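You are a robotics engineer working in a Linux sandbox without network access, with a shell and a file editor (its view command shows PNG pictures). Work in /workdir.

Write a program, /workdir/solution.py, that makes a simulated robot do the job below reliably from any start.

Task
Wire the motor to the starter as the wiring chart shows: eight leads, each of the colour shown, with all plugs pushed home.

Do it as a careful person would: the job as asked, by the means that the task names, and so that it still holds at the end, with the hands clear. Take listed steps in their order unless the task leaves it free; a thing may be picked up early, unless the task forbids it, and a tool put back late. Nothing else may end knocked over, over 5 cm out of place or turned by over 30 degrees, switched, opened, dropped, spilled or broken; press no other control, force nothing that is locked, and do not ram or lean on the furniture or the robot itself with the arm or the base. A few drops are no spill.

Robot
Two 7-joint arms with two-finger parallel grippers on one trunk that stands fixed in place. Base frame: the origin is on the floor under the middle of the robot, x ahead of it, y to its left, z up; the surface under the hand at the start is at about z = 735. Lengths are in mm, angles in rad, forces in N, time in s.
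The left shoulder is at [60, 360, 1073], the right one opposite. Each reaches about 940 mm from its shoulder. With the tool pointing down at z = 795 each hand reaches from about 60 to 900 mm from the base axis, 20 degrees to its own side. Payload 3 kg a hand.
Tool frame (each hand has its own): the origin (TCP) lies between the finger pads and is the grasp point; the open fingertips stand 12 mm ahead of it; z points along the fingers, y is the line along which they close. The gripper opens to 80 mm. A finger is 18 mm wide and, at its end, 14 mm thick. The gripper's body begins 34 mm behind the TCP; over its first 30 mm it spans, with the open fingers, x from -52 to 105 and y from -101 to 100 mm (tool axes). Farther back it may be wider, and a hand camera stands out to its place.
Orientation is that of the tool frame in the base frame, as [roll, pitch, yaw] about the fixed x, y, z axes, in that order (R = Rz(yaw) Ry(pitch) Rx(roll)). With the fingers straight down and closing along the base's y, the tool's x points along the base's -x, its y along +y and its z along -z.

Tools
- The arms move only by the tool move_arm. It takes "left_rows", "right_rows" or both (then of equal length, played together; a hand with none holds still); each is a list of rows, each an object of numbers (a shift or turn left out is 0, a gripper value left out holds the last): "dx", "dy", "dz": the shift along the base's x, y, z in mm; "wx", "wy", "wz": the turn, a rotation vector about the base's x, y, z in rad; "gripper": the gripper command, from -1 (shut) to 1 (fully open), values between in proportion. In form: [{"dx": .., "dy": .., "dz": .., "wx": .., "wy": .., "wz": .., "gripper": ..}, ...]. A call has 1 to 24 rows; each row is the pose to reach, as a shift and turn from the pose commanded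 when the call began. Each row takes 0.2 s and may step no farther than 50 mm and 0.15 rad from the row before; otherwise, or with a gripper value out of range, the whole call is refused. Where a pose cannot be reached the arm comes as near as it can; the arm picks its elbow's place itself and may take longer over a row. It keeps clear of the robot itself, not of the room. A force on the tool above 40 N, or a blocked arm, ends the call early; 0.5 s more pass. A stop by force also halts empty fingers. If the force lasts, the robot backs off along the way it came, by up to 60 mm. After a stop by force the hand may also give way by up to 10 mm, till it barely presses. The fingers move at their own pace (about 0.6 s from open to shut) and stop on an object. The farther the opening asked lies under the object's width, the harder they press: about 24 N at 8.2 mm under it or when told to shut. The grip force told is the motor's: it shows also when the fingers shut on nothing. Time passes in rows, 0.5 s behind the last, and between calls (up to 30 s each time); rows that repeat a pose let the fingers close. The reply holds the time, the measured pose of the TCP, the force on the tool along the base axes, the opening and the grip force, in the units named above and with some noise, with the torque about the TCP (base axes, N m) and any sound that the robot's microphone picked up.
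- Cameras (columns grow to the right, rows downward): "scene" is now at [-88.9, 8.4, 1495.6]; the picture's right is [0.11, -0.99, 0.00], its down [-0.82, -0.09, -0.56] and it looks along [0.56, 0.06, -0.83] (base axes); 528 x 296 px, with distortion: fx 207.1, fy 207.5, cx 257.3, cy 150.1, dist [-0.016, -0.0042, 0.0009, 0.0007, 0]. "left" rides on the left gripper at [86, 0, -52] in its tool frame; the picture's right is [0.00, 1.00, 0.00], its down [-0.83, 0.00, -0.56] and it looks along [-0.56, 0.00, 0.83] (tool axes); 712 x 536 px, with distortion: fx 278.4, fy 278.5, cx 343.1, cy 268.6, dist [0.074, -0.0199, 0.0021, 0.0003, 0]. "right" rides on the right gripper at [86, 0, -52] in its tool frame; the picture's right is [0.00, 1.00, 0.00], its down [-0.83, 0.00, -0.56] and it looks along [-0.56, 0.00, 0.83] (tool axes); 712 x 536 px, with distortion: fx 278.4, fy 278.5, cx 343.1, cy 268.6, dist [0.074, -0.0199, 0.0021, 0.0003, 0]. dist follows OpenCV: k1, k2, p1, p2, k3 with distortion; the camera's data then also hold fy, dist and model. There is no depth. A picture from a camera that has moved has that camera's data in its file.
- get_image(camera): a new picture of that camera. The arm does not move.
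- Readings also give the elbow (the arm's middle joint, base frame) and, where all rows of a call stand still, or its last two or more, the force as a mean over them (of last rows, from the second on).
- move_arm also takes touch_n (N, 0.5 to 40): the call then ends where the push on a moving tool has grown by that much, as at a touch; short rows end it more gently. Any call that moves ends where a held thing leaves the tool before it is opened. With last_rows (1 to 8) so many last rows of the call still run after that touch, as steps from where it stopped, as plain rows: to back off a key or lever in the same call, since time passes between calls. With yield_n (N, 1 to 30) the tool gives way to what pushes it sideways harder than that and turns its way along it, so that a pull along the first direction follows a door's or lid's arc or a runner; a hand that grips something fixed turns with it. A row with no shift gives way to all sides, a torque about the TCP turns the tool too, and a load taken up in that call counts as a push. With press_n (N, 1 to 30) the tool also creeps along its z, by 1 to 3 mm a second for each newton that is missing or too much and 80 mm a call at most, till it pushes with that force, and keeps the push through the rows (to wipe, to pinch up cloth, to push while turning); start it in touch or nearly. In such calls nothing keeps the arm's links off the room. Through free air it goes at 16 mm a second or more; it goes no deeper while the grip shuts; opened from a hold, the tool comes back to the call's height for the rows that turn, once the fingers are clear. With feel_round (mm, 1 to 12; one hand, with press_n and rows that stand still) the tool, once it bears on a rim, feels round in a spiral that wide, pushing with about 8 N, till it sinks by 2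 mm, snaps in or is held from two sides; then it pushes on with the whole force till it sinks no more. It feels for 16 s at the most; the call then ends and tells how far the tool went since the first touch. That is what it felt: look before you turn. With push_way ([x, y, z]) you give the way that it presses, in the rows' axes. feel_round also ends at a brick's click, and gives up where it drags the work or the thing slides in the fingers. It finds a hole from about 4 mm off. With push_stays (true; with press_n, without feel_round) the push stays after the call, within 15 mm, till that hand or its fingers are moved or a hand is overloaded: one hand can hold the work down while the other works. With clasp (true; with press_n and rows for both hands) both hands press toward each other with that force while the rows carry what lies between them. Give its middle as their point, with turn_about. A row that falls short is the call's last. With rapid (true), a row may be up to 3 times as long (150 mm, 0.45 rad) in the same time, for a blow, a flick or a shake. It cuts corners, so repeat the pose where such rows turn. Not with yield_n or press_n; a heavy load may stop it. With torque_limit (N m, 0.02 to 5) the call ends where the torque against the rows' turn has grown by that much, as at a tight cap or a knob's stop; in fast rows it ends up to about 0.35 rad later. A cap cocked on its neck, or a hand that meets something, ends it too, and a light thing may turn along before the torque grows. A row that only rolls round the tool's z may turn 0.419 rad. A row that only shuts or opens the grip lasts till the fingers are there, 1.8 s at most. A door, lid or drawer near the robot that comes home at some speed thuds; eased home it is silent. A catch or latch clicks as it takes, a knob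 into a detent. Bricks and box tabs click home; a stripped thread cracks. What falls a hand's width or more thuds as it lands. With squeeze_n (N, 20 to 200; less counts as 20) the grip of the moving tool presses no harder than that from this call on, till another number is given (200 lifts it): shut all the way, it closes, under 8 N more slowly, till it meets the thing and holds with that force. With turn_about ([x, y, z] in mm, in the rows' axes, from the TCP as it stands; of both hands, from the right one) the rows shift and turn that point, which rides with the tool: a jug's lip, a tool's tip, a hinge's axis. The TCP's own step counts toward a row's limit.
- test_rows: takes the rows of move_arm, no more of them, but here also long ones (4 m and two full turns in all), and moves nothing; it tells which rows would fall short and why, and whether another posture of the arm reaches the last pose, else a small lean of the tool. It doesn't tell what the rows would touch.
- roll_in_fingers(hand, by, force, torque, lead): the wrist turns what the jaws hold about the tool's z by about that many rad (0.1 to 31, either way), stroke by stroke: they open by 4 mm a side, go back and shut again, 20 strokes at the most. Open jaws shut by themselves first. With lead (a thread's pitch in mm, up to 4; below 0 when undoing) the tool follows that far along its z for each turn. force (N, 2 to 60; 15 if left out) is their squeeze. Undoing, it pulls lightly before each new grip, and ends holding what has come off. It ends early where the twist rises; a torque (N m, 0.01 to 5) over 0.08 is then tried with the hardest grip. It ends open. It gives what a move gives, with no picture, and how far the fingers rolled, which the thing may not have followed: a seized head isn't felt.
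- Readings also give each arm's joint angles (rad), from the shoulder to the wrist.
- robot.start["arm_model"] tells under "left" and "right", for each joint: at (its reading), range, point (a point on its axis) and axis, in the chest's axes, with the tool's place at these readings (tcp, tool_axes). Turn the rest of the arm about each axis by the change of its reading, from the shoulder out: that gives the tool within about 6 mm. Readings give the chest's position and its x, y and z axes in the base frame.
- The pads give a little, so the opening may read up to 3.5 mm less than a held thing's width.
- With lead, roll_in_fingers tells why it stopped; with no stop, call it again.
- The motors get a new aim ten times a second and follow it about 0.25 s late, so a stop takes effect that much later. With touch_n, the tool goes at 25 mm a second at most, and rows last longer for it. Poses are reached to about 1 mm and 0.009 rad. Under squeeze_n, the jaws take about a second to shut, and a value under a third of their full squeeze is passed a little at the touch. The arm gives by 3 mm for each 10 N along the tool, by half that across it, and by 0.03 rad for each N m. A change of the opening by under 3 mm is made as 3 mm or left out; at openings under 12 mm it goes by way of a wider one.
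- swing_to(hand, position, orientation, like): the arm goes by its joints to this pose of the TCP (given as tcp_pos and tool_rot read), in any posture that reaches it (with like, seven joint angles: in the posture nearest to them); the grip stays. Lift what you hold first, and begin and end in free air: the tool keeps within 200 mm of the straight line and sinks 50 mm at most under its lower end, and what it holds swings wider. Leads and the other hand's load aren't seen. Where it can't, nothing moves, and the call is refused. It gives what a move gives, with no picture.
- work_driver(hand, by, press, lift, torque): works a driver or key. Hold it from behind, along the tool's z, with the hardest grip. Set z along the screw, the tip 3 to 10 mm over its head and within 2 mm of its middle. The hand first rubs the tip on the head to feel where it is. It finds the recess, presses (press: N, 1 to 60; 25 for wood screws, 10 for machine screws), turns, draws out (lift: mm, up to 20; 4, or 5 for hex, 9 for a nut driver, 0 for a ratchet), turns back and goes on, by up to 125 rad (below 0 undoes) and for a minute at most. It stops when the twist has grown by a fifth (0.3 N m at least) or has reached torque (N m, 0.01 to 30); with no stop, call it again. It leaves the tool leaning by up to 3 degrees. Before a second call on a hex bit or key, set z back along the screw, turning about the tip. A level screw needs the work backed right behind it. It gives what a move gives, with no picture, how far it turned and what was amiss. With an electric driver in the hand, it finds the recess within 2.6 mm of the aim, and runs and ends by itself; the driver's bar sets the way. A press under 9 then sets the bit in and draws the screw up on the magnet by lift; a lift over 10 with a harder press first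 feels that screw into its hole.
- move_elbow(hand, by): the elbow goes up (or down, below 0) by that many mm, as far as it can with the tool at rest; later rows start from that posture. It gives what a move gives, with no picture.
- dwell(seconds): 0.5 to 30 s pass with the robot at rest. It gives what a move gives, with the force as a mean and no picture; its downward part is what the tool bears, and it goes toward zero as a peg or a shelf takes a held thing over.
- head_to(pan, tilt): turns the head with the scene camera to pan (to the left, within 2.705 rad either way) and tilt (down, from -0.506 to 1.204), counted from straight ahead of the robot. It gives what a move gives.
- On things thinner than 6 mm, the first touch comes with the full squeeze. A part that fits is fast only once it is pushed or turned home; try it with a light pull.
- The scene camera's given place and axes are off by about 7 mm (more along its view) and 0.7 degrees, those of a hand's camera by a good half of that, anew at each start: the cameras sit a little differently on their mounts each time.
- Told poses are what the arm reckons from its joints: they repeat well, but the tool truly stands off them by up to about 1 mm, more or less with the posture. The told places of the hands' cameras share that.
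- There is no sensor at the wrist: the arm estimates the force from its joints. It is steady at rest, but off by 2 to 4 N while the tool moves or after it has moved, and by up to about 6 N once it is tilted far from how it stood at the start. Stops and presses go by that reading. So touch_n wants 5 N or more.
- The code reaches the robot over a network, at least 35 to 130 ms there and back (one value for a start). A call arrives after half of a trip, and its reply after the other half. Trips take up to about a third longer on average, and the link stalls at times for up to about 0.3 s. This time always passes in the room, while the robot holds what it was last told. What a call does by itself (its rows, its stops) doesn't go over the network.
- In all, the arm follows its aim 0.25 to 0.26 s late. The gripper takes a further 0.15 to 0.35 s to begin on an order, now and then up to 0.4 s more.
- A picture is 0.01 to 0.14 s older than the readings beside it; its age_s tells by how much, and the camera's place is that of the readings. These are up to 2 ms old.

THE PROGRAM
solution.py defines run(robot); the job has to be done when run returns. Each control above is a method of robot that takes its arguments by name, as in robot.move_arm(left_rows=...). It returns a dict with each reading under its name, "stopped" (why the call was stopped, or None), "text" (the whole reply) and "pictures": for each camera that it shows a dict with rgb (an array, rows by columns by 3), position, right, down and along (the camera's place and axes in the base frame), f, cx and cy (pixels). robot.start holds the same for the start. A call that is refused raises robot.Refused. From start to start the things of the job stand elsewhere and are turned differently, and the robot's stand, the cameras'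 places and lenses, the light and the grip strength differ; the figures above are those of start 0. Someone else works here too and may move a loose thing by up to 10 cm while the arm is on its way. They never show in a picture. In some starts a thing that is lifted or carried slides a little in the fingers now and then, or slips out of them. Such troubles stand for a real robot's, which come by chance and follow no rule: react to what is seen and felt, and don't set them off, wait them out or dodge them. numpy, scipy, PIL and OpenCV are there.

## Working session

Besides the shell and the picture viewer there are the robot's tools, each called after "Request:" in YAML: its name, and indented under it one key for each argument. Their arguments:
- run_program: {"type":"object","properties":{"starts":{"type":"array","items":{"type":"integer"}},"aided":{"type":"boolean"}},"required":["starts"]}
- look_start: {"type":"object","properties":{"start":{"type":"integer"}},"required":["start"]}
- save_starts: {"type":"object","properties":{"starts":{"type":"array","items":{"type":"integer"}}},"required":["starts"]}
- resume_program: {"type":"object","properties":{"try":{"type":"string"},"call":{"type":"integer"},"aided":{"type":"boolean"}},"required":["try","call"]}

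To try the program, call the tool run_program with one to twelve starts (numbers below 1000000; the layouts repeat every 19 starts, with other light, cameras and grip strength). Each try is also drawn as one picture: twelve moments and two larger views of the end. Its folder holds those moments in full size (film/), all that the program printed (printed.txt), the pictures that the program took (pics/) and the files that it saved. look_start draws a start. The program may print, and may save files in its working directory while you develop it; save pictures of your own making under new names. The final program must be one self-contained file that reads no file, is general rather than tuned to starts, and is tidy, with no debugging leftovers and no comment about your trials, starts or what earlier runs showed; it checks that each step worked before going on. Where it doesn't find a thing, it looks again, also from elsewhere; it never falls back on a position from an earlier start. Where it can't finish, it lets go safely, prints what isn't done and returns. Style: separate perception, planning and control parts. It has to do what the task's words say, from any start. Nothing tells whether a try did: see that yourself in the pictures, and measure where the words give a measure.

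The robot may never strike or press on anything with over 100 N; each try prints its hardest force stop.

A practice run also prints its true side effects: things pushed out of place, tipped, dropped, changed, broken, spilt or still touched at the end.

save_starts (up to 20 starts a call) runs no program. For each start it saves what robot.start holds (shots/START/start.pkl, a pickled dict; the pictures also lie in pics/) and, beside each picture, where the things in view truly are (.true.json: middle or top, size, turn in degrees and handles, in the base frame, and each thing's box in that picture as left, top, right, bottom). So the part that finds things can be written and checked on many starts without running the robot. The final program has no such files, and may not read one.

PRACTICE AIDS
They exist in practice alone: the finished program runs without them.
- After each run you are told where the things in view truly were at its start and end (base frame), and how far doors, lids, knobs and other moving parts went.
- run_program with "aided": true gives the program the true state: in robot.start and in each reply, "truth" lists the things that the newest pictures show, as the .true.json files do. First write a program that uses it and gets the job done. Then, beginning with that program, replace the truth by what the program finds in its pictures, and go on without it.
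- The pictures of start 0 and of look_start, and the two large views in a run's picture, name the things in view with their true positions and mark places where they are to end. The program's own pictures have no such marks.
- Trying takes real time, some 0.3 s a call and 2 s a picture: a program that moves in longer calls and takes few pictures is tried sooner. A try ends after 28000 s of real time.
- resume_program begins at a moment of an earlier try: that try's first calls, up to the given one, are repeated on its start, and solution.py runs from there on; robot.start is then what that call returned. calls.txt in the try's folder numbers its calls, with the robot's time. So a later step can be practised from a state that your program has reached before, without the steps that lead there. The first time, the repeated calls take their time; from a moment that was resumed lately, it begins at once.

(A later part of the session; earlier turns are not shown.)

Request:
run_program:
  starts: [40,41,42,43,44,45,46,47,48,50,51,54]
  aided: true

```text
start 40: the program ran to its end; ended at 1178 s after 898 calls; force stops 0; side effects: none; picture: runs/028_start40/film.png
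truly, at the start (base frame, mm): red patch lead middle [392.0, 282.0, 738.0]; red plug middle [512.0, 303.0, 741.0], turned 82.0 degrees; red plug middle [497.0, 232.0, 741.0], turned 87.0 degrees; yellow patch lead middle [400.0, -410.0, 738.0]; yellow plug middle [513.0, -370.0, 741.0], turned 92.0 degrees; yellow plug middle [515.0, -442.0, 741.0], turned 92.0 degrees; blue patch lead middle [414.0, 161.0, 738.0]; blue plug middle [527.0, 197.0, 741.0], turned 90.0 degrees; blue plug middle [527.0, 125.0, 741.0], turned 90.0 degrees; yellow patch lead middle [329.0, 112.0, 738.0]; yellow plug middle [439.0, 161.0, 741.0], turned 100.0 degrees; yellow plug middle [444.0, 91.0, 741.0], turned 97.0 degrees; blue patch lead middle [370.0, -182.0, 738.0]; blue plug middle [481.0, -138.0, 741.0], turned 94.0 degrees; blue plug middle [487.0, -209.0, 741.0], turned 94.0 degrees; red patch lead middle [381.0, -297.0, 738.0]
truly, at the end (base frame, mm): red patch lead middle [468.0, 94.0, 752.0]; red plug middle [559.0, 221.0, 769.0], turned 91.0 degrees; red plug middle [561.0, -31.0, 769.0], turned 89.0 degrees; yellow patch lead middle [477.0, -11.0, 752.0]; yellow plug middle [561.0, 131.0, 769.0], turned 92.0 degrees; yellow plug middle [560.0, -151.0, 769.0], turned 89.0 degrees; blue patch lead middle [469.0, 36.0, 748.0]; blue plug middle [560.0, 161.0, 769.0], turned 92.0 degrees; blue plug middle [560.0, -91.0, 769.0], turned 89.0 degrees; yellow patch lead middle [468.0, 65.0, 752.0]; yellow plug middle [560.0, 191.0, 769.0], turned 91.0 degrees; yellow plug middle [561.0, -61.0, 769.0], turned 90.0 degrees; blue patch lead middle [478.0, -40.0, 750.0]; blue plug middle [562.0, 101.0, 769.0], turned 92.0 degrees; blue plug middle [560.0, -181.0, 769.0],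 turned 89.0 degrees; red patch lead middle [458.0, -24.0, 750.0]
All eight leads are wired as the chart shows, with all plugs home.

start 41: the program ran to its end; ended at 1253 s after 902 calls; force stops 0; side effects: none; picture: runs/028_start41/film.png
truly, at the start (base frame, mm): red patch lead middle [340.0, 338.0, 738.0]; red plug middle [454.0, 374.0, 741.0], turned 90.0 degrees; red plug middle [454.0, 302.0, 741.0], turned 90.0 degrees; yellow patch lead middle [319.0, -261.0, 738.0]; yellow plug middle [437.0, -246.0, 741.0], turned 80.0 degrees; yellow plug middle [424.0, -317.0, 741.0], turned 80.0 degrees; blue patch lead middle [342.0, 233.0, 738.0]; blue plug middle [461.0, 242.0, 741.0], turned 77.0 degrees; blue plug middle [444.0, 172.0, 741.0], turned 77.0 degrees; yellow patch lead middle [350.0, 82.0, 738.0]; yellow plug middle [460.0, 128.0, 741.0], turned 95.0 degrees; yellow plug middle [467.0, 56.0, 741.0], turned 95.0 degrees; blue patch lead middle [327.0, -131.0, 738.0]; blue plug middle [439.0, -91.0, 741.0], turned 92.0 degrees; blue plug middle [443.0, -163.0, 741.0], turned 92.0 degrees; red patch lead middle [327.0, -147.0, 738.0]
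truly, at the end (base frame, mm): red patch lead middle [419.0, 146.0, 750.0]; red plug middle [509.0, 272.0, 769.0], turned 91.0 degrees; red plug middle [511.0, 18.0, 769.0], turned 89.0 degrees; yellow patch lead middle [426.0, 40.0, 756.0]; yellow plug middle [510.0, 182.0, 769.0], turned 91.0 degrees; yellow plug middle [510.0, -101.0, 769.0], turned 89.0 degrees; blue patch lead middle [419.0, 87.0, 751.0]; blue plug middle [510.0, 212.0, 769.0], turned 91.0 degrees; blue plug middle [510.0, -42.0, 769.0], turned 89.0 degrees; yellow patch lead middle [419.0, 116.0, 749.0]; yellow plug middle [510.0, 242.0, 769.0], turned 91.0 degrees; yellow plug middle [510.0, -11.0, 769.0], turned 89.0 degrees; blue patch lead middle [428.0, 10.0, 751.0]; blue plug middle [510.0, 152.0, 769.0], turned 91.0 degrees; blue plug middle [510.0, -132.0, 769.0], turned 89.0 degrees; red patch lead middle [407.0, 27.0, 750.0]
All eight leads are wired as the chart shows, with all plugs home.

start 42: the program ran to its end; ended at 1321 s after 951 calls; force stops 0; side effects: none; picture: runs/028_start42/film.png
truly, at the start (base frame, mm): red patch lead middle [338.0, 341.0, 739.0]; red plug middle [450.0, 383.0, 741.0], turned 93.0 degrees; red plug middle [454.0, 311.0, 741.0], turned 93.0 degrees; yellow patch lead middle [360.0, -268.0, 738.0]; yellow plug middle [478.0, -246.0, 741.0], turned 83.0 degrees; yellow plug middle [469.0, -318.0, 741.0], turned 83.0 degrees; blue patch lead middle [386.0, 306.0, 738.0]; blue plug middle [501.0, 340.0, 741.0], turned 89.0 degrees; blue plug middle [499.0, 268.0, 741.0], turned 89.0 degrees; yellow patch lead middle [390.0, 170.0, 738.0]; yellow plug middle [492.0, 232.0, 741.0], turned 103.0 degrees; yellow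 plug middle [509.0, 162.0, 741.0], turned 103.0 degrees; blue patch lead middle [377.0, -42.0, 738.0]; blue plug middle [491.0, -7.0, 741.0], turned 89.0 degrees; blue plug middle [490.0, -79.0, 741.0], turned 89.0 degrees; red patch lead middle [290.0, -151.0, 733.0]
truly, at the end (base frame, mm): red patch lead middle [457.0, 124.0, 750.0]; red plug middle [560.0, 222.0, 769.0], turned 90.0 degrees; red plug middle [560.0, 29.0, 769.0], turned 89.0 degrees; yellow patch lead middle [476.0, 139.0, 759.0]; yellow plug middle [560.0, 282.0, 769.0], turned 90.0 degrees; yellow plug middle [560.0, -1.0, 769.0], turned 89.0 degrees; blue patch lead middle [478.0, 110.0, 750.0]; blue plug middle [560.0, 252.0, 769.0], turned 90.0 degrees; blue plug middle [560.0, -31.0, 769.0], turned 89.0 degrees; yellow patch lead middle [468.0, 215.0, 750.0]; yellow plug middle [560.0, 342.0, 769.0], turned 90.0 degrees; yellow plug middle [560.0, 89.0, 769.0], turned 89.0 degrees; blue patch lead middle [469.0, 186.0, 750.0]; blue plug middle [560.0, 312.0, 769.0], turned 90.0 degrees; blue plug middle [561.0, 59.0, 769.0], turned 89.0 degrees; red patch lead middle [471.0, 249.0, 754.0]
Trying again: a green plug has slid too far in the fingers.
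All eight leads are wired as the chart shows, with all plugs home.

start 43: the program ran to its end; ended at 1257 s after 903 calls; force stops 0; side effects: none; picture: runs/028_start43/film.png
truly, at the start (base frame, mm): red patch lead middle [454.0, 351.0, 739.0]; red plug middle [556.0, 410.0, 741.0], turned 104.0 degrees; red plug middle [572.0, 353.0, 741.0], turned 106.0 degrees; yellow patch lead middle [451.0, -337.0, 738.0]; yellow plug middle [559.0, -287.0, 741.0], turned 97.0 degrees; yellow plug middle [568.0, -359.0, 741.0], turned 97.0 degrees; blue patch lead middle [436.0, 273.0, 739.0]; blue plug middle [548.0, 289.0, 741.0], turned 78.0 degrees; blue plug middle [550.0, 232.0, 741.0], turned 87.0 degrees; yellow patch lead middle [432.0, 132.0, 738.0]; yellow plug middle [546.0, 169.0, 741.0], turned 90.0 degrees; yellow plug middle [547.0, 97.0, 741.0], turned 90.0 degrees; blue patch lead middle [386.0, -32.0, 739.0]; blue plug middle [503.0, -52.0, 741.0], turned 60.0 degrees; blue plug middle [469.0, -119.0, 741.0], turned 65.0 degrees; red patch lead middle [465.0, -115.0, 738.0]
truly, at the end (base frame, mm): red patch lead middle [520.0, 197.0, 755.0]; red plug middle [611.0, 69.0, 769.0], turned -90.0 degrees; yellow patch lead middle [527.0, 90.0, 755.0]; yellow plug middle [610.0, 232.0, 769.0], turned 90.0 degrees; yellow plug middle [610.0, -51.0, 769.0], turned 89.0 degrees; blue patch lead middle [527.0, 61.0, 753.0]; blue plug middle [610.0, 202.0, 769.0], turned 91.0 degrees; blue plug middle [610.0, -81.0, 769.0], turned 89.0 degrees; yellow patch lead middle [518.0, 166.0, 753.0]; yellow plug middle [611.0, 39.0, 769.0], turned 90.0 degrees; blue patch lead middle [519.0, 136.0, 751.0]; blue plug middle [611.0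, 9.0, 769.0], turned 89.0 degrees; red patch lead middle [508.0, 76.0, 747.0]; red plug middle [610.0, 172.0, 769.0], turned 90.0 degrees; red plug middle [610.0, -21.0, 769.0], turned 89.0 degrees; green patch lead middle [518.0, 17.0, 752.0]
All eight leads are wired as the chart shows, with all plugs home.

start 44: the program ran to its end; ended at 1333 s after 940 calls; force stops 0; side effects: none; picture: runs/028_start44/film.png
truly, at the start (base frame, mm): red patch lead middle [428.0, 308.0, 738.0]; red plug middle [548.0, 311.0, 741.0], turned 74.0 degrees; red plug middle [528.0, 242.0, 741.0], turned 74.0 degrees; yellow patch lead middle [430.0, -465.0, 738.0]; yellow plug middle [512.0, -378.0, 741.0], turned 119.0 degrees; yellow plug middle [547.0, -441.0, 741.0], turned 119.0 degrees; blue patch lead middle [459.0, 172.0, 738.0]; blue plug middle [574.0, 205.0, 741.0], turned 88.0 degrees; blue plug middle [572.0, 133.0, 741.0], turned 88.0 degrees; yellow patch lead middle [444.0, 45.0, 738.0]; yellow plug middle [553.0, 93.0, 741.0], turned 96.0 degrees; yellow plug middle [561.0, 21.0, 741.0], turned 96.0 degrees; blue patch lead middle [391.0, -164.0, 737.0]; blue plug middle [505.0, -129.0, 741.0], turned 90.0 degrees; blue plug middle [505.0, -200.0, 741.0], turned 90.0 degrees; red patch lead middle [372.0, -299.0, 737.0]
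truly, at the end (base frame, mm): red patch lead middle [519.0, 96.0, 750.0]; red plug middle [609.0, 222.0, 769.0], turned 90.0 degrees; red plug middle [611.0, -31.0, 769.0], turned 89.0 degrees; yellow patch lead middle [526.0, -10.0, 758.0]; yellow plug middle [610.0, 132.0, 769.0], turned 90.0 degrees; yellow plug middle [610.0, -151.0, 769.0], turned 89.0 degrees; blue patch lead middle [518.0, 37.0, 752.0]; blue plug middle [609.0, 162.0, 769.0], turned 90.0 degrees; blue plug middle [611.0, -91.0, 769.0], turned 89.0 degrees; yellow patch lead middle [519.0, 66.0, 749.0]; yellow plug middle [609.0, 192.0, 769.0], turned 90.0 degrees; yellow plug middle [611.0, -61.0, 769.0], turned 89.0 degrees; blue patch lead middle [528.0, -39.0, 751.0]; blue plug middle [610.0, 102.0, 769.0], turned 90.0 degrees; blue plug middle [610.0, -181.0, 769.0], turned 88.0 degrees; red patch lead middle [507.0, -25.0, 750.0]
All eight leads are wired as the chart shows, with all plugs home.

start 45: the program ran to its end; ended at 1293 s after 969 calls; force stops 0; side effects: none; picture: runs/028_start45/film.png
truly, at the start (base frame, mm): red patch lead middle [455.0, 181.0, 738.0]; red plug middle [564.0, 234.0, 741.0], turned 99.0 degrees; red plug middle [572.0, 162.0, 741.0], turned 98.0 degrees; yellow patch lead middle [388.0, -454.0, 737.0]; yellow plug middle [499.0, -409.0, 741.0], turned 94.0 degrees; yellow plug middle [504.0, -481.0, 741.0], turned 94.0 degrees; blue patch lead middle [453.0, 165.0, 738.0]; blue plug middle [579.0, 199.0, 741.0], turned 89.0 degrees; blue plug middle [554.0, 127.0, 741.0], turned 97.0 degrees; yellow patch lead middle [365.0, 130.0, 739.0]; yellow plug middle [483.0, 162.0, 741.0], turned 95.0 degrees; yellow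 plug middle [474.0, 84.0, 741.0], turned 84.0 degrees; blue patch lead middle [366.0, -211.0, 736.0]; blue plug middle [469.0, -151.0, 741.0], turned 103.0 degrees; blue plug middle [485.0, -220.0, 741.0], turned 103.0 degrees; red patch lead middle [463.0, -295.0, 738.0]
truly, at the end (base frame, mm): red patch lead middle [510.0, -25.0, 747.0]; red plug middle [615.0, 69.0, 769.0], turned 92.0 degrees; red plug middle [611.0, -121.0, 769.0], turned 89.0 degrees; yellow patch lead middle [527.0, -12.0, 755.0]; yellow plug middle [613.0, 129.0, 769.0], turned 92.0 degrees; yellow plug middle [610.0, -151.0, 769.0], turned 89.0 degrees; blue patch lead middle [518.0, 34.0, 751.0]; blue plug middle [612.0, 159.0, 769.0], turned 92.0 degrees; blue plug middle [611.0, -91.0, 769.0], turned 89.0 degrees; yellow patch lead middle [519.0, 63.0, 750.0]; yellow plug middle [611.0, 189.0, 769.0], turned 93.0 degrees; yellow plug middle [611.0, -61.0, 769.0], turned 89.0 degrees; blue patch lead middle [527.0, -42.0, 754.0]; blue plug middle [614.0, 99.0, 769.0], turned 93.0 degrees; blue plug middle [610.0, -181.0, 769.0], turned 89.0 degrees; red patch lead middle [517.0, 93.0, 753.0]
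Trying again: a green plug does not go into its socket.
All eight leads are wired as the chart shows, with all plugs home.

start 46: the program ran to its end; ended at 1173 s after 888 calls; force stops 0; side effects: none; picture: runs/028_start46/film.png
truly, at the start (base frame, mm): red patch lead middle [487.0, 349.0, 738.0]; red plug middle [602.0, 384.0, 741.0], turned 89.0 degrees; red plug middle [601.0, 312.0, 741.0], turned 89.0 degrees; yellow patch lead middle [457.0, -234.0, 737.0]; yellow plug middle [575.0, -214.0, 741.0], turned 82.0 degrees; yellow plug middle [565.0, -285.0, 741.0], turned 82.0 degrees; blue patch lead middle [514.0, 310.0, 738.0]; blue plug middle [627.0, 347.0, 741.0], turned 90.0 degrees; blue plug middle [627.0, 275.0, 741.0], turned 90.0 degrees; yellow patch lead middle [473.0, 202.0, 738.0]; yellow plug middle [586.0, 242.0, 741.0], turned 92.0 degrees; yellow plug middle [588.0, 170.0, 741.0], turned 92.0 degrees; blue patch lead middle [421.0, 57.0, 738.0]; blue plug middle [540.0, 67.0, 741.0], turned 78.0 degrees; blue plug middle [523.0, -3.0, 741.0], turned 77.0 degrees; red patch lead middle [447.0, -74.0, 737.0]
truly, at the end (base frame, mm): red patch lead middle [568.0, 245.0, 751.0]; red plug middle [660.0, 118.0, 769.0], turned 89.0 degrees; yellow patch lead middle [576.0, 140.0, 757.0]; yellow plug middle [660.0, -2.0, 769.0], turned 90.0 degrees; blue patch lead middle [577.0, 111.0, 754.0]; blue plug middle [660.0, 252.0, 769.0], turned 91.0 degrees; blue plug middle [660.0, -32.0, 769.0], turned 89.0 degrees; yellow patch lead middle [568.0, 215.0, 752.0]; yellow plug middle [660.0, 88.0, 769.0], turned 90.0 degrees; blue patch lead middle [567.0, 185.0, 756.0]; blue plug middle [660.0, 58.0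, 769.0], turned 90.0 degrees; red patch lead middle [558.0, 124.0, 748.0]; red plug middle [660.0, 222.0, 769.0], turned 91.0 degrees; red plug middle [660.0, 28.0, 769.0], turned 90.0 degrees; green patch lead middle [568.0, 64.0, 751.0]; green plug middle [660.0, 192.0, 769.0], turned 90.0 degrees
All eight leads are wired as the chart shows, with all plugs home.

start 47: the program ran to its end; ended at 171 s after 106 calls; force stops 0; side effects: none; picture: runs/028_start47/film.png
truly, at the start (base frame, mm): red patch lead middle [348.0, 339.0, 737.0]; red plug middle [467.0, 349.0, 741.0], turned 77.0 degrees; red plug middle [451.0, 278.0, 741.0], turned 77.0 degrees; yellow patch lead middle [308.0, -323.0, 736.0]; yellow plug middle [427.0, -330.0, 741.0], turned 69.0 degrees; yellow plug middle [401.0, -397.0, 741.0], turned 69.0 degrees; blue patch lead middle [397.0, 210.0, 738.0]; blue plug middle [513.0, 240.0, 741.0], turned 87.0 degrees; blue plug middle [509.0, 168.0, 741.0], turned 87.0 degrees; yellow patch lead middle [350.0, 74.0, 738.0]; yellow plug middle [454.0, 122.0, 741.0], turned 97.0 degrees; yellow plug middle [473.0, 52.0, 741.0], turned 92.0 degrees; blue patch lead middle [330.0, -113.0, 737.0]; blue plug middle [450.0, -114.0, 741.0], turned 72.0 degrees; blue plug middle [428.0, -182.0, 741.0], turned 72.0 degrees; red patch lead middle [377.0, -269.0, 738.0]
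truly, at the end (base frame, mm): red patch lead middle [348.0, 339.0, 737.0]; red plug middle [467.0, 349.0, 741.0], turned 77.0 degrees; red plug middle [451.0, 278.0, 741.0], turned 77.0 degrees; yellow patch lead middle [308.0, -323.0, 736.0]; yellow plug middle [427.0, -330.0, 741.0], turned 69.0 degrees; yellow plug middle [401.0, -397.0, 741.0], turned 69.0 degrees; blue patch lead middle [397.0, 210.0, 738.0]; blue plug middle [513.0, 240.0, 741.0], turned 87.0 degrees; blue plug middle [509.0, 168.0, 741.0], turned 87.0 degrees; yellow patch lead middle [350.0, 74.0, 738.0]; yellow plug middle [454.0, 122.0, 741.0], turned 97.0 degrees; yellow plug middle [473.0, 52.0, 741.0], turned 92.0 degrees; blue patch lead middle [330.0, -113.0, 737.0]; blue plug middle [450.0, -114.0, 741.0], turned 72.0 degrees; blue plug middle [428.0, -182.0, 741.0], turned 72.0 degrees; red patch lead middle [377.0, -269.0, 738.0]
Giving up: the left camera could not be calibrated.
Not done: no plug is home in sockets [1, 2, 3, 4, 5, 6, 7, 8, 9, 10, 11, 12, 13, 14, 15, 16], counted from the left.

start 48: the program ran to its end; ended at 1509 s after 1138 calls; force stops 1, the hardest at 40 N; side effects: none; picture: runs/028_start48/film.png
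truly, at the start (base frame, mm): red patch lead middle [356.0, 400.0, 738.0]; red plug middle [482.0, 393.0, 741.0], turned 71.0 degrees; red plug middle [433.0, 305.0, 741.0], turned 58.0 degrees; yellow patch lead middle [334.0, -214.0, 737.0]; yellow plug middle [453.0, -224.0, 741.0], turned 68.0 degrees; yellow plug middle [425.0, -290.0, 741.0], turned 68.0 degrees; blue patch lead middle [413.0, 310.0, 738.0]; blue plug middle [527.0, 347.0, 741.0], turned 91.0 degrees; blue plug middle [527.0, 275.0, 741.0], turned 90.0 degrees; yellow patch lead middle [382.0, 195.0, 738.0]; yellow plug middle [494.0, 237.0, 741.0], turned 93.0 degrees; yellow plug middle [498.0, 165.0, 741.0], turned 93.0 degrees; blue patch lead middle [346.0, -68.0, 738.0]; blue plug middle [435.0, 14.0, 741.0], turned 115.0 degrees; blue plug middle [463.0, -52.0, 741.0], turned 117.0 degrees; red patch lead middle [397.0, -115.0, 738.0]
truly, at the end (base frame, mm): red patch lead middle [469.0, 244.0, 751.0]; red plug middle [559.0, 372.0, 769.0], turned 90.0 degrees; red plug middle [562.0, 119.0, 769.0], turned 89.0 degrees; yellow patch lead middle [476.0, 141.0, 756.0]; yellow plug middle [560.0, 282.0, 769.0], turned 90.0 degrees; yellow plug middle [560.0, -1.0, 769.0], turned 89.0 degrees; blue patch lead middle [469.0, 186.0, 749.0]; blue plug middle [561.0, 59.0, 769.0], turned 89.0 degrees; yellow patch lead middle [469.0, 215.0, 752.0]; yellow plug middle [560.0, 342.0, 769.0], turned 90.0 degrees; yellow plug middle [561.0, 89.0, 769.0], turned 89.0 degrees; blue patch lead middle [477.0, 111.0, 752.0]; blue plug middle [560.0, 252.0, 769.0], turned 91.0 degrees; blue plug middle [560.0, -31.0, 769.0], turned 89.0 degrees; red patch lead middle [457.0, 127.0, 750.0];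 red plug middle [560.0, 222.0, 769.0], turned 90.0 degrees
Trying again: a white plug is no longer where it was.
Trying again: a white plug has slid too far in the fingers.
Trying again: a white plug is no longer where it was.
Trying again: the fingers missed a white plug.
Trying again: something is in the fingers' way.
Trying again: something is in the fingers' way.
Trying again: a white plug is no longer where it was.
All eight leads are wired as the chart shows, with all plugs home.

start 50: the program ran to its end; ended at 1257 s after 906 calls; force stops 0; side effects: none; picture: runs/028_start50/film.png
truly, at the start (base frame, mm): red patch lead middle [561.0, 376.0, 738.0]; red plug middle [678.0, 408.0, 741.0], turned 88.0 degrees; red plug middle [672.0, 335.0, 741.0], turned 91.0 degrees; yellow patch lead middle [487.0, -356.0, 737.0]; yellow plug middle [568.0, -268.0, 741.0], turned 120.0 degrees; yellow plug middle [604.0, -330.0, 741.0], turned 120.0 degrees; blue patch lead middle [547.0, 247.0, 738.0]; blue plug middle [659.0, 286.0, 741.0], turned 92.0 degrees; blue plug middle [662.0, 214.0, 741.0], turned 92.0 degrees; yellow patch lead middle [451.0, 195.0, 735.0]; yellow plug middle [558.0, 248.0, 741.0], turned 99.0 degrees; yellow plug middle [569.0, 178.0, 741.0], turned 99.0 degrees; blue patch lead middle [476.0, -48.0, 737.0]; blue plug middle [594.0, -32.0, 741.0], turned 80.0 degrees; blue plug middle [582.0, -102.0, 741.0], turned 80.0 degrees; red patch lead middle [533.0, -190.0, 738.0]
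truly, at the end (base frame, mm): red patch lead middle [608.0, 74.0, 748.0]; red plug middle [710.0, 172.0, 769.0], turned 90.0 degrees; red plug middle [711.0, -21.0, 769.0], turned 89.0 degrees; yellow patch lead middle [626.0, 90.0, 756.0]; yellow plug middle [710.0, 232.0, 769.0], turned 90.0 degrees; yellow plug middle [710.0, -51.0, 769.0], turned 89.0 degrees; blue patch lead middle [620.0, 135.0, 749.0]; blue plug middle [711.0, 9.0, 769.0], turned 89.0 degrees; yellow patch lead middle [619.0, 165.0, 751.0]; yellow plug middle [712.0, 39.0, 769.0], turned 89.0 degrees; blue patch lead middle [629.0, 60.0, 749.0]; blue plug middle [710.0, 202.0, 769.0], turned 91.0 degrees; blue plug middle [710.0, -81.0, 769.0], turned 89.0 degrees; red patch lead middle [618.0, 196.0, 755.0]; red plug middle [712.0, 69.0, 769.0], turned 89.0 degrees; green patch lead middle [617.0, 17.0, 753.0]
All eight leads are wired as the chart shows, with all plugs home.

start 51: the program ran to its end; ended at 2473 s after 1820 calls; force stops 41, the hardest at 63 N; side effects: sd motor tipped; sd motor was pushed out of place; picture: runs/028_start51/film.png
truly, at the start (base frame, mm): red patch lead middle [490.0, 485.0, 738.0]; red plug middle [608.0, 463.0, 741.0], turned 61.0 degrees; red plug middle [573.0, 400.0, 741.0], turned 61.0 degrees; yellow patch lead middle [508.0, -292.0, 738.0]; yellow plug middle [623.0, -258.0, 741.0], turned 89.0 degrees; yellow plug middle [622.0, -330.0, 741.0], turned 89.0 degrees; blue patch lead middle [501.0, 314.0, 738.0]; blue plug middle [614.0, 352.0, 741.0], turned 91.0 degrees; blue plug middle [616.0, 280.0, 741.0], turned 91.0 degrees; yellow patch lead middle [413.0, 278.0, 737.0]; yellow plug middle [529.0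, 306.0, 741.0], turned 87.0 degrees; yellow plug middle [524.0, 235.0, 741.0], turned 86.0 degrees; blue patch lead middle [506.0, 15.0, 738.0]; blue plug middle [625.0, 7.0, 741.0], turned 69.0 degrees; blue plug middle [599.0, -60.0, 741.0], turned 69.0 degrees; red patch lead middle [460.0, -122.0, 738.0]
truly, at the end (base frame, mm): red patch lead middle [472.0, 474.0, 739.0]; red plug middle [582.0, 507.0, 741.0], turned 82.0 degrees; red plug middle [587.0, 442.0, 742.0], turned 97.0 degrees; yellow patch lead middle [508.0, -292.0, 738.0]; yellow plug middle [623.0, -258.0, 741.0], turned 89.0 degrees; yellow plug middle [622.0, -330.0, 741.0], turned 89.0 degrees; blue patch lead middle [475.0, 654.0, 740.0]; blue plug middle [591.0, 677.0, 743.0], turned 84.0 degrees; blue plug middle [584.0, 611.0, 741.0], turned 85.0 degrees; yellow patch lead middle [491.0, 638.0, 738.0]; yellow plug middle [613.0, 590.0, 741.0], turned 82.0 degrees; blue patch lead middle [483.0, -191.0, 738.0]; blue plug middle [600.0, -178.0, 741.0], turned 79.0 degrees; blue plug middle [591.0, -228.0, 742.0], turned 90.0 degrees; red patch lead middle [478.0, -386.0, 738.0]; red plug middle [591.0, -340.0, 741.0], turned 92.0 degrees
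as.
Trying again: the left hand did not get where it was sent.
Trying again: the left hand did not get where it was sent.
Trying again: a white plug is no longer where it was.
Trying again: the right hand did not get where it was sent.
Trying again: the left hand did not get where it was sent.
Trying again: the left hand did not get where it was sent.
Trying again: the right hand did not get where it was sent.
Trying again: the right hand did not get where it was sent.
Trying again: the left hand did not get where it was sent.
Trying again: the left hand did not get where it was sent.
Trying again: the right hand did not get where it was sent.
Trying again: the left hand did not get where it was sent.
Trying again: the left hand did not get where it was sent.
Trying again: the left hand did not get where it was sent.
Trying again: the left hand did not get where it was sent.
Trying again: the left hand did not get where it was sent.
Trying again: the left hand did not get where it was sent.
Trying again: the right hand did not get where it was sent.
Trying again: the left hand did not get where it was sent.
Trying again: the left hand did not get where it was sent.
Trying again: the left hand did not get where it was sent.
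Trying again: the left hand did not get where it was sent.
Trying again: the right hand did not get where it was sent.
Trying again: the right hand did not get where it was sent.
Trying again: the left hand did not get where it was sent.
Trying again: a white plug is no longer where it was.
Trying again: something is in the fingers' way.
Trying again: the left hand did not get where it was sent.
Trying again: the right hand did not get where it was sent.
Trying again: the left hand did not get where it was sent.
Trying again: something is in the fingers' way.
Trying again: the left hand did not get where it was sent.
Trying again: something is in the fingers' way.
Trying again: the left hand did not get where it was sent.
Trying again: something is in the fingers' way.
Trying again: something is in the fingers' way.
Trying again: the left hand did not get where it was sent.
Trying again: something is in the fingers' way.
Trying again: the left hand did not get where it was sent.
Trying again: something is in the fingers' way.
Trying again: the left hand did not get where it was sent.
Giving up: too many steps have failed.
Not done: no plug is home in sockets [1, 2, 3, 4, 5, 6, 7, 8, 9, 10, 11, 12, 13, 14, 15, 16], counted from the left.

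start 54: the program ran to its end; ended at 1214 s after 900 calls; force stops 0; side effects: none; picture: runs/028_start54/film.png
truly, at the start (base frame, mm): red patch lead middle [435.0, 384.0, 738.0]; red plug middle [550.0, 416.0, 741.0], turned 88.0 degrees; red plug middle [548.0, 344.0, 741.0], turned 88.0 degrees; yellow patch lead middle [351.0, -362.0, 735.0]; yellow plug middle [447.0, -290.0, 741.0], turned 109.0 degrees; yellow plug middle [470.0, -357.0, 741.0], turned 109.0 degrees; blue patch lead middle [422.0, 247.0, 738.0]; blue plug middle [526.0, 306.0, 741.0], turned 102.0 degrees; blue plug middle [541.0, 236.0, 741.0], turned 102.0 degrees; yellow patch lead middle [430.0, 139.0, 738.0]; yellow plug middle [530.0, 191.0, 741.0], turned 99.0 degrees; yellow plug middle [554.0, 123.0, 741.0], turned 94.0 degrees; blue patch lead middle [401.0, -91.0, 737.0]; blue plug middle [512.0, -47.0, 741.0], turned 94.0 degrees; blue plug middle [517.0, -119.0, 741.0], turned 94.0 degrees; red patch lead middle [372.0, -177.0, 737.0]
truly, at the end (base frame, mm): red patch lead middle [519.0, 196.0, 749.0]; red plug middle [609.0, 322.0, 769.0], turned 90.0 degrees; red plug middle [611.0, 69.0, 769.0], turned 89.0 degrees; yellow patch lead middle [526.0, 90.0, 756.0]; yellow plug middle [610.0, 232.0, 769.0], turned 90.0 degrees; yellow plug middle [610.0, -51.0, 769.0], turned 89.0 degrees; blue patch lead middle [519.0, 136.0, 751.0]; blue plug middle [610.0, 262.0, 769.0], turned 90.0 degrees; blue plug middle [610.0, 9.0, 769.0], turned 89.0 degrees; yellow patch lead middle [519.0, 166.0, 750.0]; yellow plug middle [610.0, 292.0, 769.0], turned 90.0 degrees; yellow plug middle [611.0, 39.0, 769.0], turned 89.0 degrees; blue patch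 lead middle [526.0, 61.0, 755.0]; blue plug middle [610.0, 202.0, 769.0], turned 91.0 degrees; blue plug middle [610.0, -81.0, 769.0], turned 89.0 degrees; red patch lead middle [507.0, 74.0, 749.0]
All eight leads are wired as the chart shows, with all plugs home.
```

```bash
cd /workdir && grep -v -E "^(PIC|likeness)" runs/028_start51/dev.txt | sed 's/ q \[\[.*//' | awk '!/^move/ || /stopped/' | cut -c1-230 | head -40; grep -E "^(cal|rings)" runs/028_start47/dev.txt | cut -c1-200
```

```text
rings 77 76.00 1.60
cal left (array([-2.2,  1.8,  1. ]), array([-0.2, -0.1, -0.1]), array([672.5, 141.2, 736.7]), np.float64(0.18714059851427275))
rings 82 82.00 0.69
cal right (array([ 3.5, -3.8, -6.5]), array([-0.3, -0.4,  0.1]), array([672. , 140.1, 736.5]), np.float64(-0.14561489549791135))
boxpose [-0.7  0.6] 0.33
boxpose [-0.5 -0.6] 0.00
chart [('red', 0, 8), ('yellow', 1, 9), ('blue', 2, 10), ('yellow', 3, 12), ('blue', 4, 13), ('red', 5, 11), ('green', 6, 14), ('white', 7, 15)]
swing left [-0.471, -0.278, -0.305, 2.386, -0.086, 1.026, -0.726] None 105.50
swing right [-0.374, -0.74, 0.239, 2.744, 0.176, 1.133, -0.269] None 119.20
SURVEY [] [('red', 2, 6.0), ('red', 2, 0.0), ('yellow', 2, 0.0), ('yellow', 1, 0.0), ('yellow', 1, 0.0), ('blue', 2, 3.0), ('blue', 2, 0.0), ('green', 2, 5.0), ('white', 2, 0.0)]
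STEP -1 red [-105. -318.    6.] y-7 p0.0 s1.16 -> None [array([ -85.5, -569. ,   40. ])] cost 7.04
close red [-107.8 -316.3    6. ] y-9 p0.0 s0.70 crowd 0.00 back 3.00 lean 0.00
down 0.00 [0.  0.8 0.5]
shut 10.60 29.70
SURVEY [] [('red', 2, 8.0), ('red', 2, 0.0), ('yellow', 2, 0.0), ('yellow', 1, 0.0), ('yellow', 1, 0.0), ('blue', 2, 0.0), ('blue', 2, 2.0), ('green', 2, 4.0), ('white', 2, 0.0)]
STEP -1 blue [ -72. -201.    6.] y-22 p0.0 s1.19 -> None [array([ -85.5, -369. ,   40. ])] cost 7.23
close blue [ -75.  -199.6    6. ] y-21 p0.0 s0.74 crowd 0.00 back 3.00 lean 0.00
down 0.00 [ 0.9 -0.6  0.3]
shut 10.60 29.70
swing right [-0.363, -0.731, 0.229, 2.744, 0.169, 1.122, -0.258] None 216.10
SURVEY [] [('red', 2, 8.0), ('red', 2, 0.0), ('yellow', 2, 0.0), ('yellow', 1, 0.0), ('yellow', 1, 0.0), ('blue', 2, 0.0), ('blue', 2, 3.0), ('green', 2, 5.0), ('white', 2, 0.0)]
STEP 1 yellow [-141.  165.    6.] y0 p0.0 s1.15 -> None [array([-86.3, 545. ,  40. ])] cost 6.37
close yellow [-146.7  166.2    6. ] y-3 p0.0 s0.64 crowd 0.02 back 3.00 lean 0.00
down 0.00 [-0.6  0.2  0.2]
shut 10.60 29.90
SURVEY [] [('red', 2, 9.0), ('red', 2, 0.0), ('yellow', 2, 0.0), ('yellow', 2, 0.0), ('blue', 2, 0.0), ('blue', 2, 0.0), ('green', 2, 5.0), ('white', 2, 0.0)]
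STEP 1 white [-55.5  54.    6. ] y-7 p0.0 s1.22 -> 7 [array([-80.1,  22.6, 140. ])] cost 0.56
close white [-62.6  56.7   6. ] y-8 p-0.0 s0.99 crowd 0.00 back 3.00 lean 0.00
down 0.00 [ 0.1 -0.4 -0.6]
shut 10.60 30.00
box 0 [-0.9  0.2] 0.29
box 0 [-1.  0.] 0.24
held white [ 3.   0.  -7.7] y0 p-0.1 s0.99 | firm white [ 6.2  0.7 -9.6] y1 p3.0 s1.00
probe 5.57 [-2.2  1.9 -2. ] [10.6  1.1 -1. ]
push 12.60 [-17.5   3.5   4.7] 
push 14.40 [-18.2   2.7   5.3]  0.00
push 16.10 [-17.5   2.8   2.1]  0.00
push 19.33 [-12.1   3.5   2.2]  0.00
move ['left_rows'] [array([-48.7,  20.8,  91.4])] stopped in row 4 (left hand): the held thing left the tool; the commanded pose is now the  0 {} 316.00
MISHAP a white plug left the fingers
rings 24 17.50 7.86
cal left None
rings 62 61.50 1.12
cal left None
rings 31 18.50 6.95
cal left None
```

View /workdir/runs/028_start51/film.png

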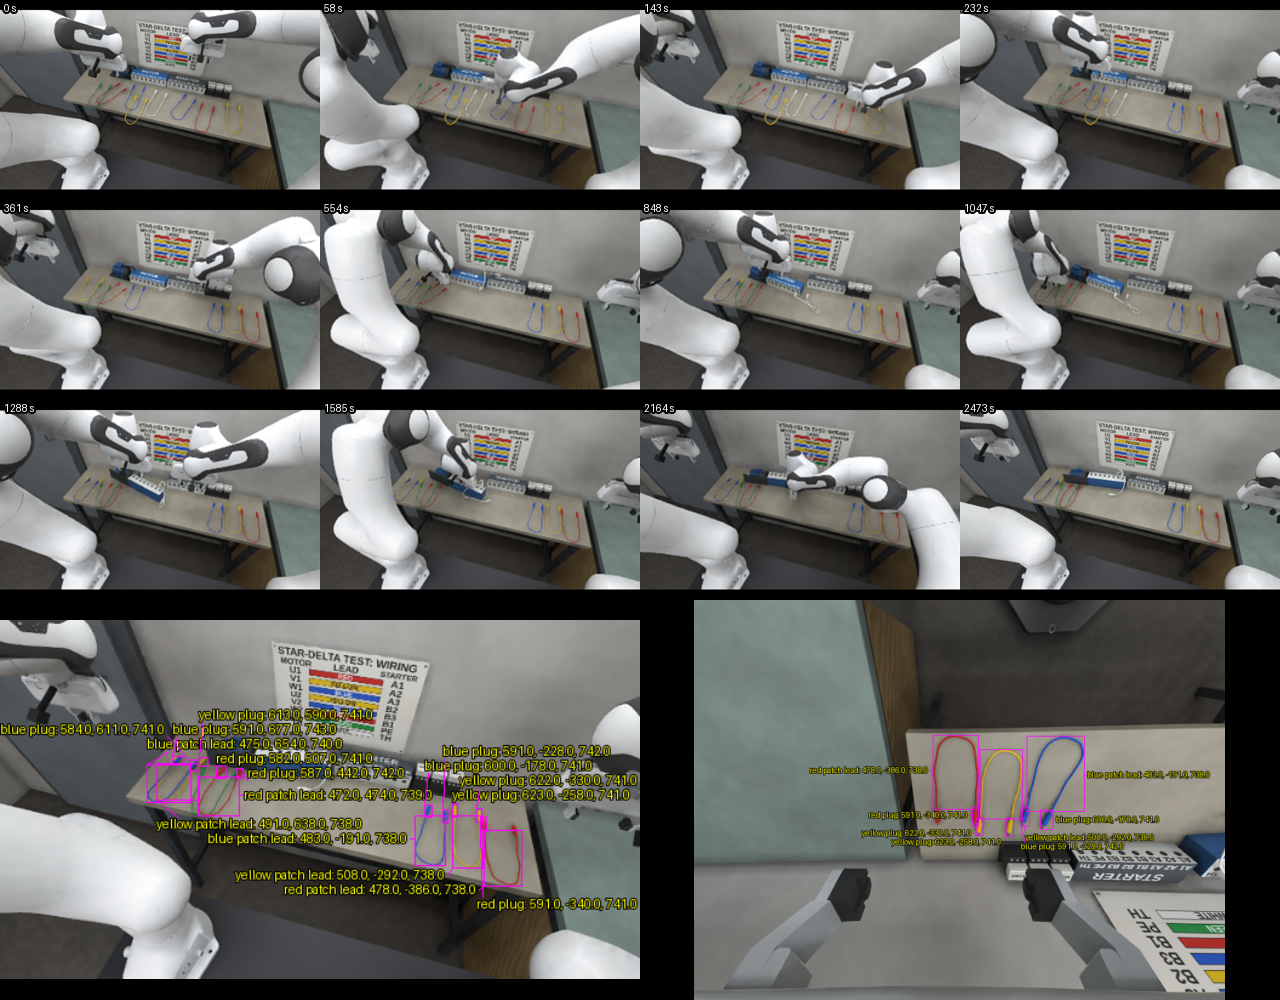

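```bash
cd /workdir && sed 's/ q \[\[.*//' runs/028_start51/dev.txt | awk '/^held white/{f=1} f' | head -32 | cut -c1-190; echo ...;  sed 's/ q \[\[.*//' runs/028_start51/dev.txt | awk '/^MISHAP/{f=1} f' | awk '/^PIC/{p=$2; next} !/^move/ || /stopped/ {print p, $0}' | grep -v -E "SURVEY|down|shut" | cut -c1-170 | head -60
```

```text
held white [ 3.   0.  -7.7] y0 p-0.1 s0.99 | firm white [ 6.2  0.7 -9.6] y1 p3.0 s1.00
move ['left_rows'] [array([-39. ,  20.6,  44.9])]  0 {} 305.50
move ['left_rows'] [array([-39.5,  21.8,  44.8])]  0 {} 306.30
move ['left_rows'] [array([-39.3,  20.8,  44.4])]  0 {} 307.10
move ['left_rows'] [array([-28.7,  22. ,  43.4])]  0 {'touch_n': 8} 308.30
probe 5.57 [-2.2  1.9 -2. ] [10.6  1.1 -1. ]
move ['left_rows'] [array([-21.6,  21.7,  43.3])]  0 {'touch_n': 24} 309.90
push 12.60 [-17.5   3.5   4.7] 
move ['left_rows'] [array([-19.8,  21.4,  42.9])]  0 {'touch_n': 24} 310.70
push 14.40 [-18.2   2.7   5.3]  0.00
move ['left_rows'] [array([-18.1,  20.8,  42.9])]  0 {'touch_n': 24} 311.50
push 16.10 [-17.5   2.8   2.1]  0.00
move ['left_rows'] [array([-14.9,  20.7,  42.5])]  0 {'touch_n': 24} 312.30
push 19.33 [-12.1   3.5   2.2]  0.00
move ['left_rows'] [array([-36.8,  23.1,  44. ])]  0 {} 314.40
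move ['left_rows'] [array([-48.7,  20.8,  91.4])] stopped in row 4 (left hand): the held thing left the tool; the commanded pose is now the  0 {} 316.00
MISHAP a white plug left the fingers
move ['left_rows'] [array([-48.9,  20.8,  91.5])]  0 {} 317.40
move ['left_rows'] [array([-49. ,  20.7, 121.6])]  0 {} 318.60
move ['left_rows'] [array([-49.1,  20.6, 121.4])]  0 {} 319.50
move ['left_rows', 'right_rows'] [array([-190.1,  419.9,  245.5]), array([-190. , -419.7,  244.5])]  0 {} 322.50
PIC 49 left t 323.60
PIC 50 right t 324.80
move ['left_rows', 'right_rows'] [array([-189.3,  149.5,  244.7]), array([-190.2, -150.3,  245.1])]  0 {} 327.10
PIC 51 left t 328.20
PIC 52 right t 329.40
SURVEY [] [('red', 2, 0.0), ('red', 2, 9.0), ('yellow', 2, 0.0), ('yellow', 2, 0.0), ('blue', 2, 0.0), ('blue', 2, 0.0), ('green', 2, 5.0), ('white', 2, 0.0)]
STEP -1 white [-180. -135.    6.] y-75 p0.0 s1.19 -> 15 [array([ -80.5, -232.6,  140. ])] cost 0.65
move ['left_rows'] [array([-189.2,  149.7,  244.7])]  0 {} 333.80
move ['left_rows'] [array([-293.9,  540. ,  325.3])]  0 {} 336.60
move ['right_rows'] [array([-154.6, -111.7,   75.1])]  0 {} 339.60
PIC 53 right t 340.70
...
 MISHAP a white plug left the fingers
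52 STEP -1 white [-180. -135.    6.] y-75 p0.0 s1.19 -> 15 [array([ -80.5, -232.6,  140. ])] cost 0.65
54 close white [-181.6 -130.     6. ] y-72 p0.0 s0.97 crowd 0.00 back 3.00 lean 0.00
55 box 8 [-1.4 -1.1] -0.00
56 box 8 [-1.6 -1. ] -0.01
56 held white [ 3.   0.  -7.7] y0 p-0.3 s0.97 | firm white [  6.8   0.1 -11.1] y-1 p-7.4 s0.88
56 probe 5.44 [ 1.  -3.6  1.1] [10.3 -0.1 -1.1]
56 push 18.16 [-2.1 -1.3  0.9] 
56 push 20.86 [-1.  -1.9 -1.3]  0.00
57 box 8 [-1.6 -1.1] -0.19
58 box 8 [-1.7 -0.8] -0.20
58 held white [  6.8   0.1 -11.1] y-1 p-7.4 s0.88 | firm white [  2.9   0.3 -13.5] y-2 p-12.1 s0.95
58 probe 5.18 [-1.3 -0.7 -2.3] [10.6 -0.6 -0.7]
58 push 17.38 [-0.4 -1.8 -1.2] 
58 push 20.08 [-1.1 -1.1 -1. ]  0.00
58 MISHAP a white plug does not go into its socket
58 move ['right_rows'] [array([-105.8, -233.9,  443.5])] stopped in row 13 (right hand): the held thing left the tool; the commanded pose is now th heard: thud {} 393.30
62 STEP 1 white [-46.5 126.    6. ] y22 p0.0 s1.20 -> None [array([-86.5, 545. ,  40. ])] cost 9.05
64 close white [-52.1 126.    6.9] y16 p-7.5 s0.99 crowd 0.32 back 3.00 lean 0.00
64 move ['left_rows'] [array([-53.8, 125.5,  23. ])] stopped in row 4 (left hand): the force on the tool changed by as much as was asked; the c 0 {'touch_n': 8} 439.90
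64 move ['left_rows'] [array([-86.4, 118.3,  15.7])] stopped in row 7 (left hand): the force on the tool changed by as much as was asked; the c 0 {'touch_n': 10} 445.30
64 MISHAP the fingers missed a white plug
68 STEP 1 blue [-57.  211.5   6. ] y0 p0.0 s1.21 -> None [array([-86.5, 545. ,  40. ])] cost 10.00
70 close blue [-60.6 212.    6. ] y1 p0.0 s0.72 crowd 0.00 back 3.00 lean 0.00
70 move ['left_rows'] [array([-64.1, 211.9,  16. ])] stopped in row 4 (left hand): the force on the tool changed by as much as was asked; the c 0 {'touch_n': 8} 475.80
70 move ['left_rows'] [array([-85.7, 545.2,  26.9])] stopped in row 4 (left hand): the force on the tool changed by as much as was asked; the c 0 {'touch_n': 8} 492.20
74 STEP 1 white [-51.  133.5   6. ] y22 p0.0 s1.24 -> None [array([-86.5, 395. ,  40. ])] cost 11.16
76 close white [-56.6 132.7   6. ] y18 p-0.0 s0.99 crowd 0.00 back 3.00 lean 0.14
76 move ['left_rows'] [array([-58.8, 132. ,  26. ])] stopped in row 4 (left hand): the force on the tool passed its limit at 40 N (the readings 0 {'touch_n': 8} 519.20
76 move ['left_rows'] [array([-69.2, 128.3,  14.8])] stopped in row 4 (left hand): the force on the tool changed by as much as was asked; the c 0 {'touch_n': 10} 523.70
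76 move ['left_rows'] [array([-38.9, -51.7, 450.4])] stopped in row 4 (left hand): the held thing left the tool; the commanded pose is now the  heard: thudheard: thud {} 
76 MISHAP a white plug left the fingers
80 STEP 1 red [-99. 258.   6.] y-30 p0.0 s1.13 -> None [array([-86.5, 293. ,  40. ])] cost 15.80
82 close red [-102.2  260.2    6. ] y-29 p-0.0 s0.74 crowd 0.00 back 3.00 lean 0.00
82 move ['left_rows'] [array([-86.3, 293.2,  22.5])] stopped in row 4 (left hand): the force on the tool changed by as much as was asked; the c 0 {'touch_n': 8} 575.80
90 STEP 1 Grip(place=array([-85. ,  52.6,   4. ]), yaw=np.float64(-0.3490658503988663), lean=0.0, cost=13.0) -> None [array([-141.5,  450. ,   40. ])] cost 16.00
90 move ['left_rows'] [array([-86.9,  52.3,  15.2])] stopped in row 4 (left hand): the force on the tool changed by as much as was asked; the c 0 {'touch_n': 8} 615.30
90 MISHAP something is in the fingers' way
90 move ['left_rows'] [array([-85.3,  51.6,  18.9])] stopped in row 3 (left hand): the force on the tool changed by as much as was asked; the c 0 {'touch_n': 8} 617.80
94 STEP 1 Grip(place=array([-66.6,  10.3,   4. ]), yaw=np.float64(-0.28797932657906505), lean=0.0, cost=12.4) -> None [array([-141.5,  450. ,   40. ])] cost 17.40
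94 move ['left_rows'] [array([-67.1,  10.3,  59. ])] stopped in row 3 (left hand): the force on the tool passed its limit at 40 N (the readings 0 {} 642.90
94 MISHAP the left hand did not get where it was sent
94 move ['left_rows'] [array([-67.1,  10.5,  58.6])] stopped in row 2 (left hand): the force on the tool changed by as much as was asked; the c 0 {'touch_n': 8} 644.00
98 STEP 1 Grip(place=array([-82.7, -76.7,   4. ]), yaw=np.float64(0.39700175219912853), lean=0.0, cost=13.2) -> None [array([-141.5,  450. ,   40. ])] cost 18.20
98 move ['left_rows'] [array([-57.1,  13.3, 313.3])] stopped in row 14 (left hand): the force on the tool passed its limit at 40 N (the reading 0 {} 675.80
98 MISHAP the left hand did not get where it was sent
98 move ['left_rows'] [array([-56.9,  13.6, 292.2])] stopped in row 3 (left hand): the force on the tool changed by as much as was asked; the c 0 {'touch_n': 8} 677.40
98 swing right [-0.358, -0.744, 0.222, 2.752, 0.168, 1.119, -0.264] None 684.10
102 STEP 1 white [-88.5  28.5   6. ] y0 p0.0 s1.19 -> 7 [array([-80.6,  22. , 140. ])] cost 0.48
104 MISHAP a white plug is no longer where it was
108 STEP 1 white [-73.5 -25.5   6. ] y0 p0.0 s1.24 -> 7 [array([-80.6,  22. , 140. ])] cost 0.48
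110 close white [-78.9 -24.7   6. ] y-3 p-0.0 s0.99 crowd 0.00 back 3.00 lean 0.00
110 move ['left_rows'] [array([-81.3, -24.3,  26.5])] stopped in row 4 (left hand): the force on the tool changed by as much as was asked; the c 0 {'touch_n': 8} 732.90
110 move ['left_rows'] [array([-101.7,  -22.8,   26.7])] stopped in row 3 (left hand): the force on the tool passed its limit at 40 N (the readings 0 {'touch_n': 8} 737.4
110 MISHAP something is in the fingers' way
114 STEP -1 white [-73.5 -25.5   6. ] y0 p0.0 s1.19 -> 7 [array([-80.6,  22. , 140. ])] cost 4.10
116 close white [-79.7 -25.4   6. ] y-3 p-0.0 s0.99 crowd 0.00 back 3.00 lean 0.00
116 move ['right_rows'] [array([-82.2, -24.9,  27.1])] stopped in row 4 (right hand): the force on the tool changed by as much as was asked; the  0 {'touch_n': 8} 768.60
116 move ['right_rows'] [array([-101.5,  -23.7,   27.3])] stopped in row 4 (right hand): the force on the tool changed by as much as was asked; the  0 {'touch_n': 8} 774.
116 MISHAP something is in the fingers' way
```

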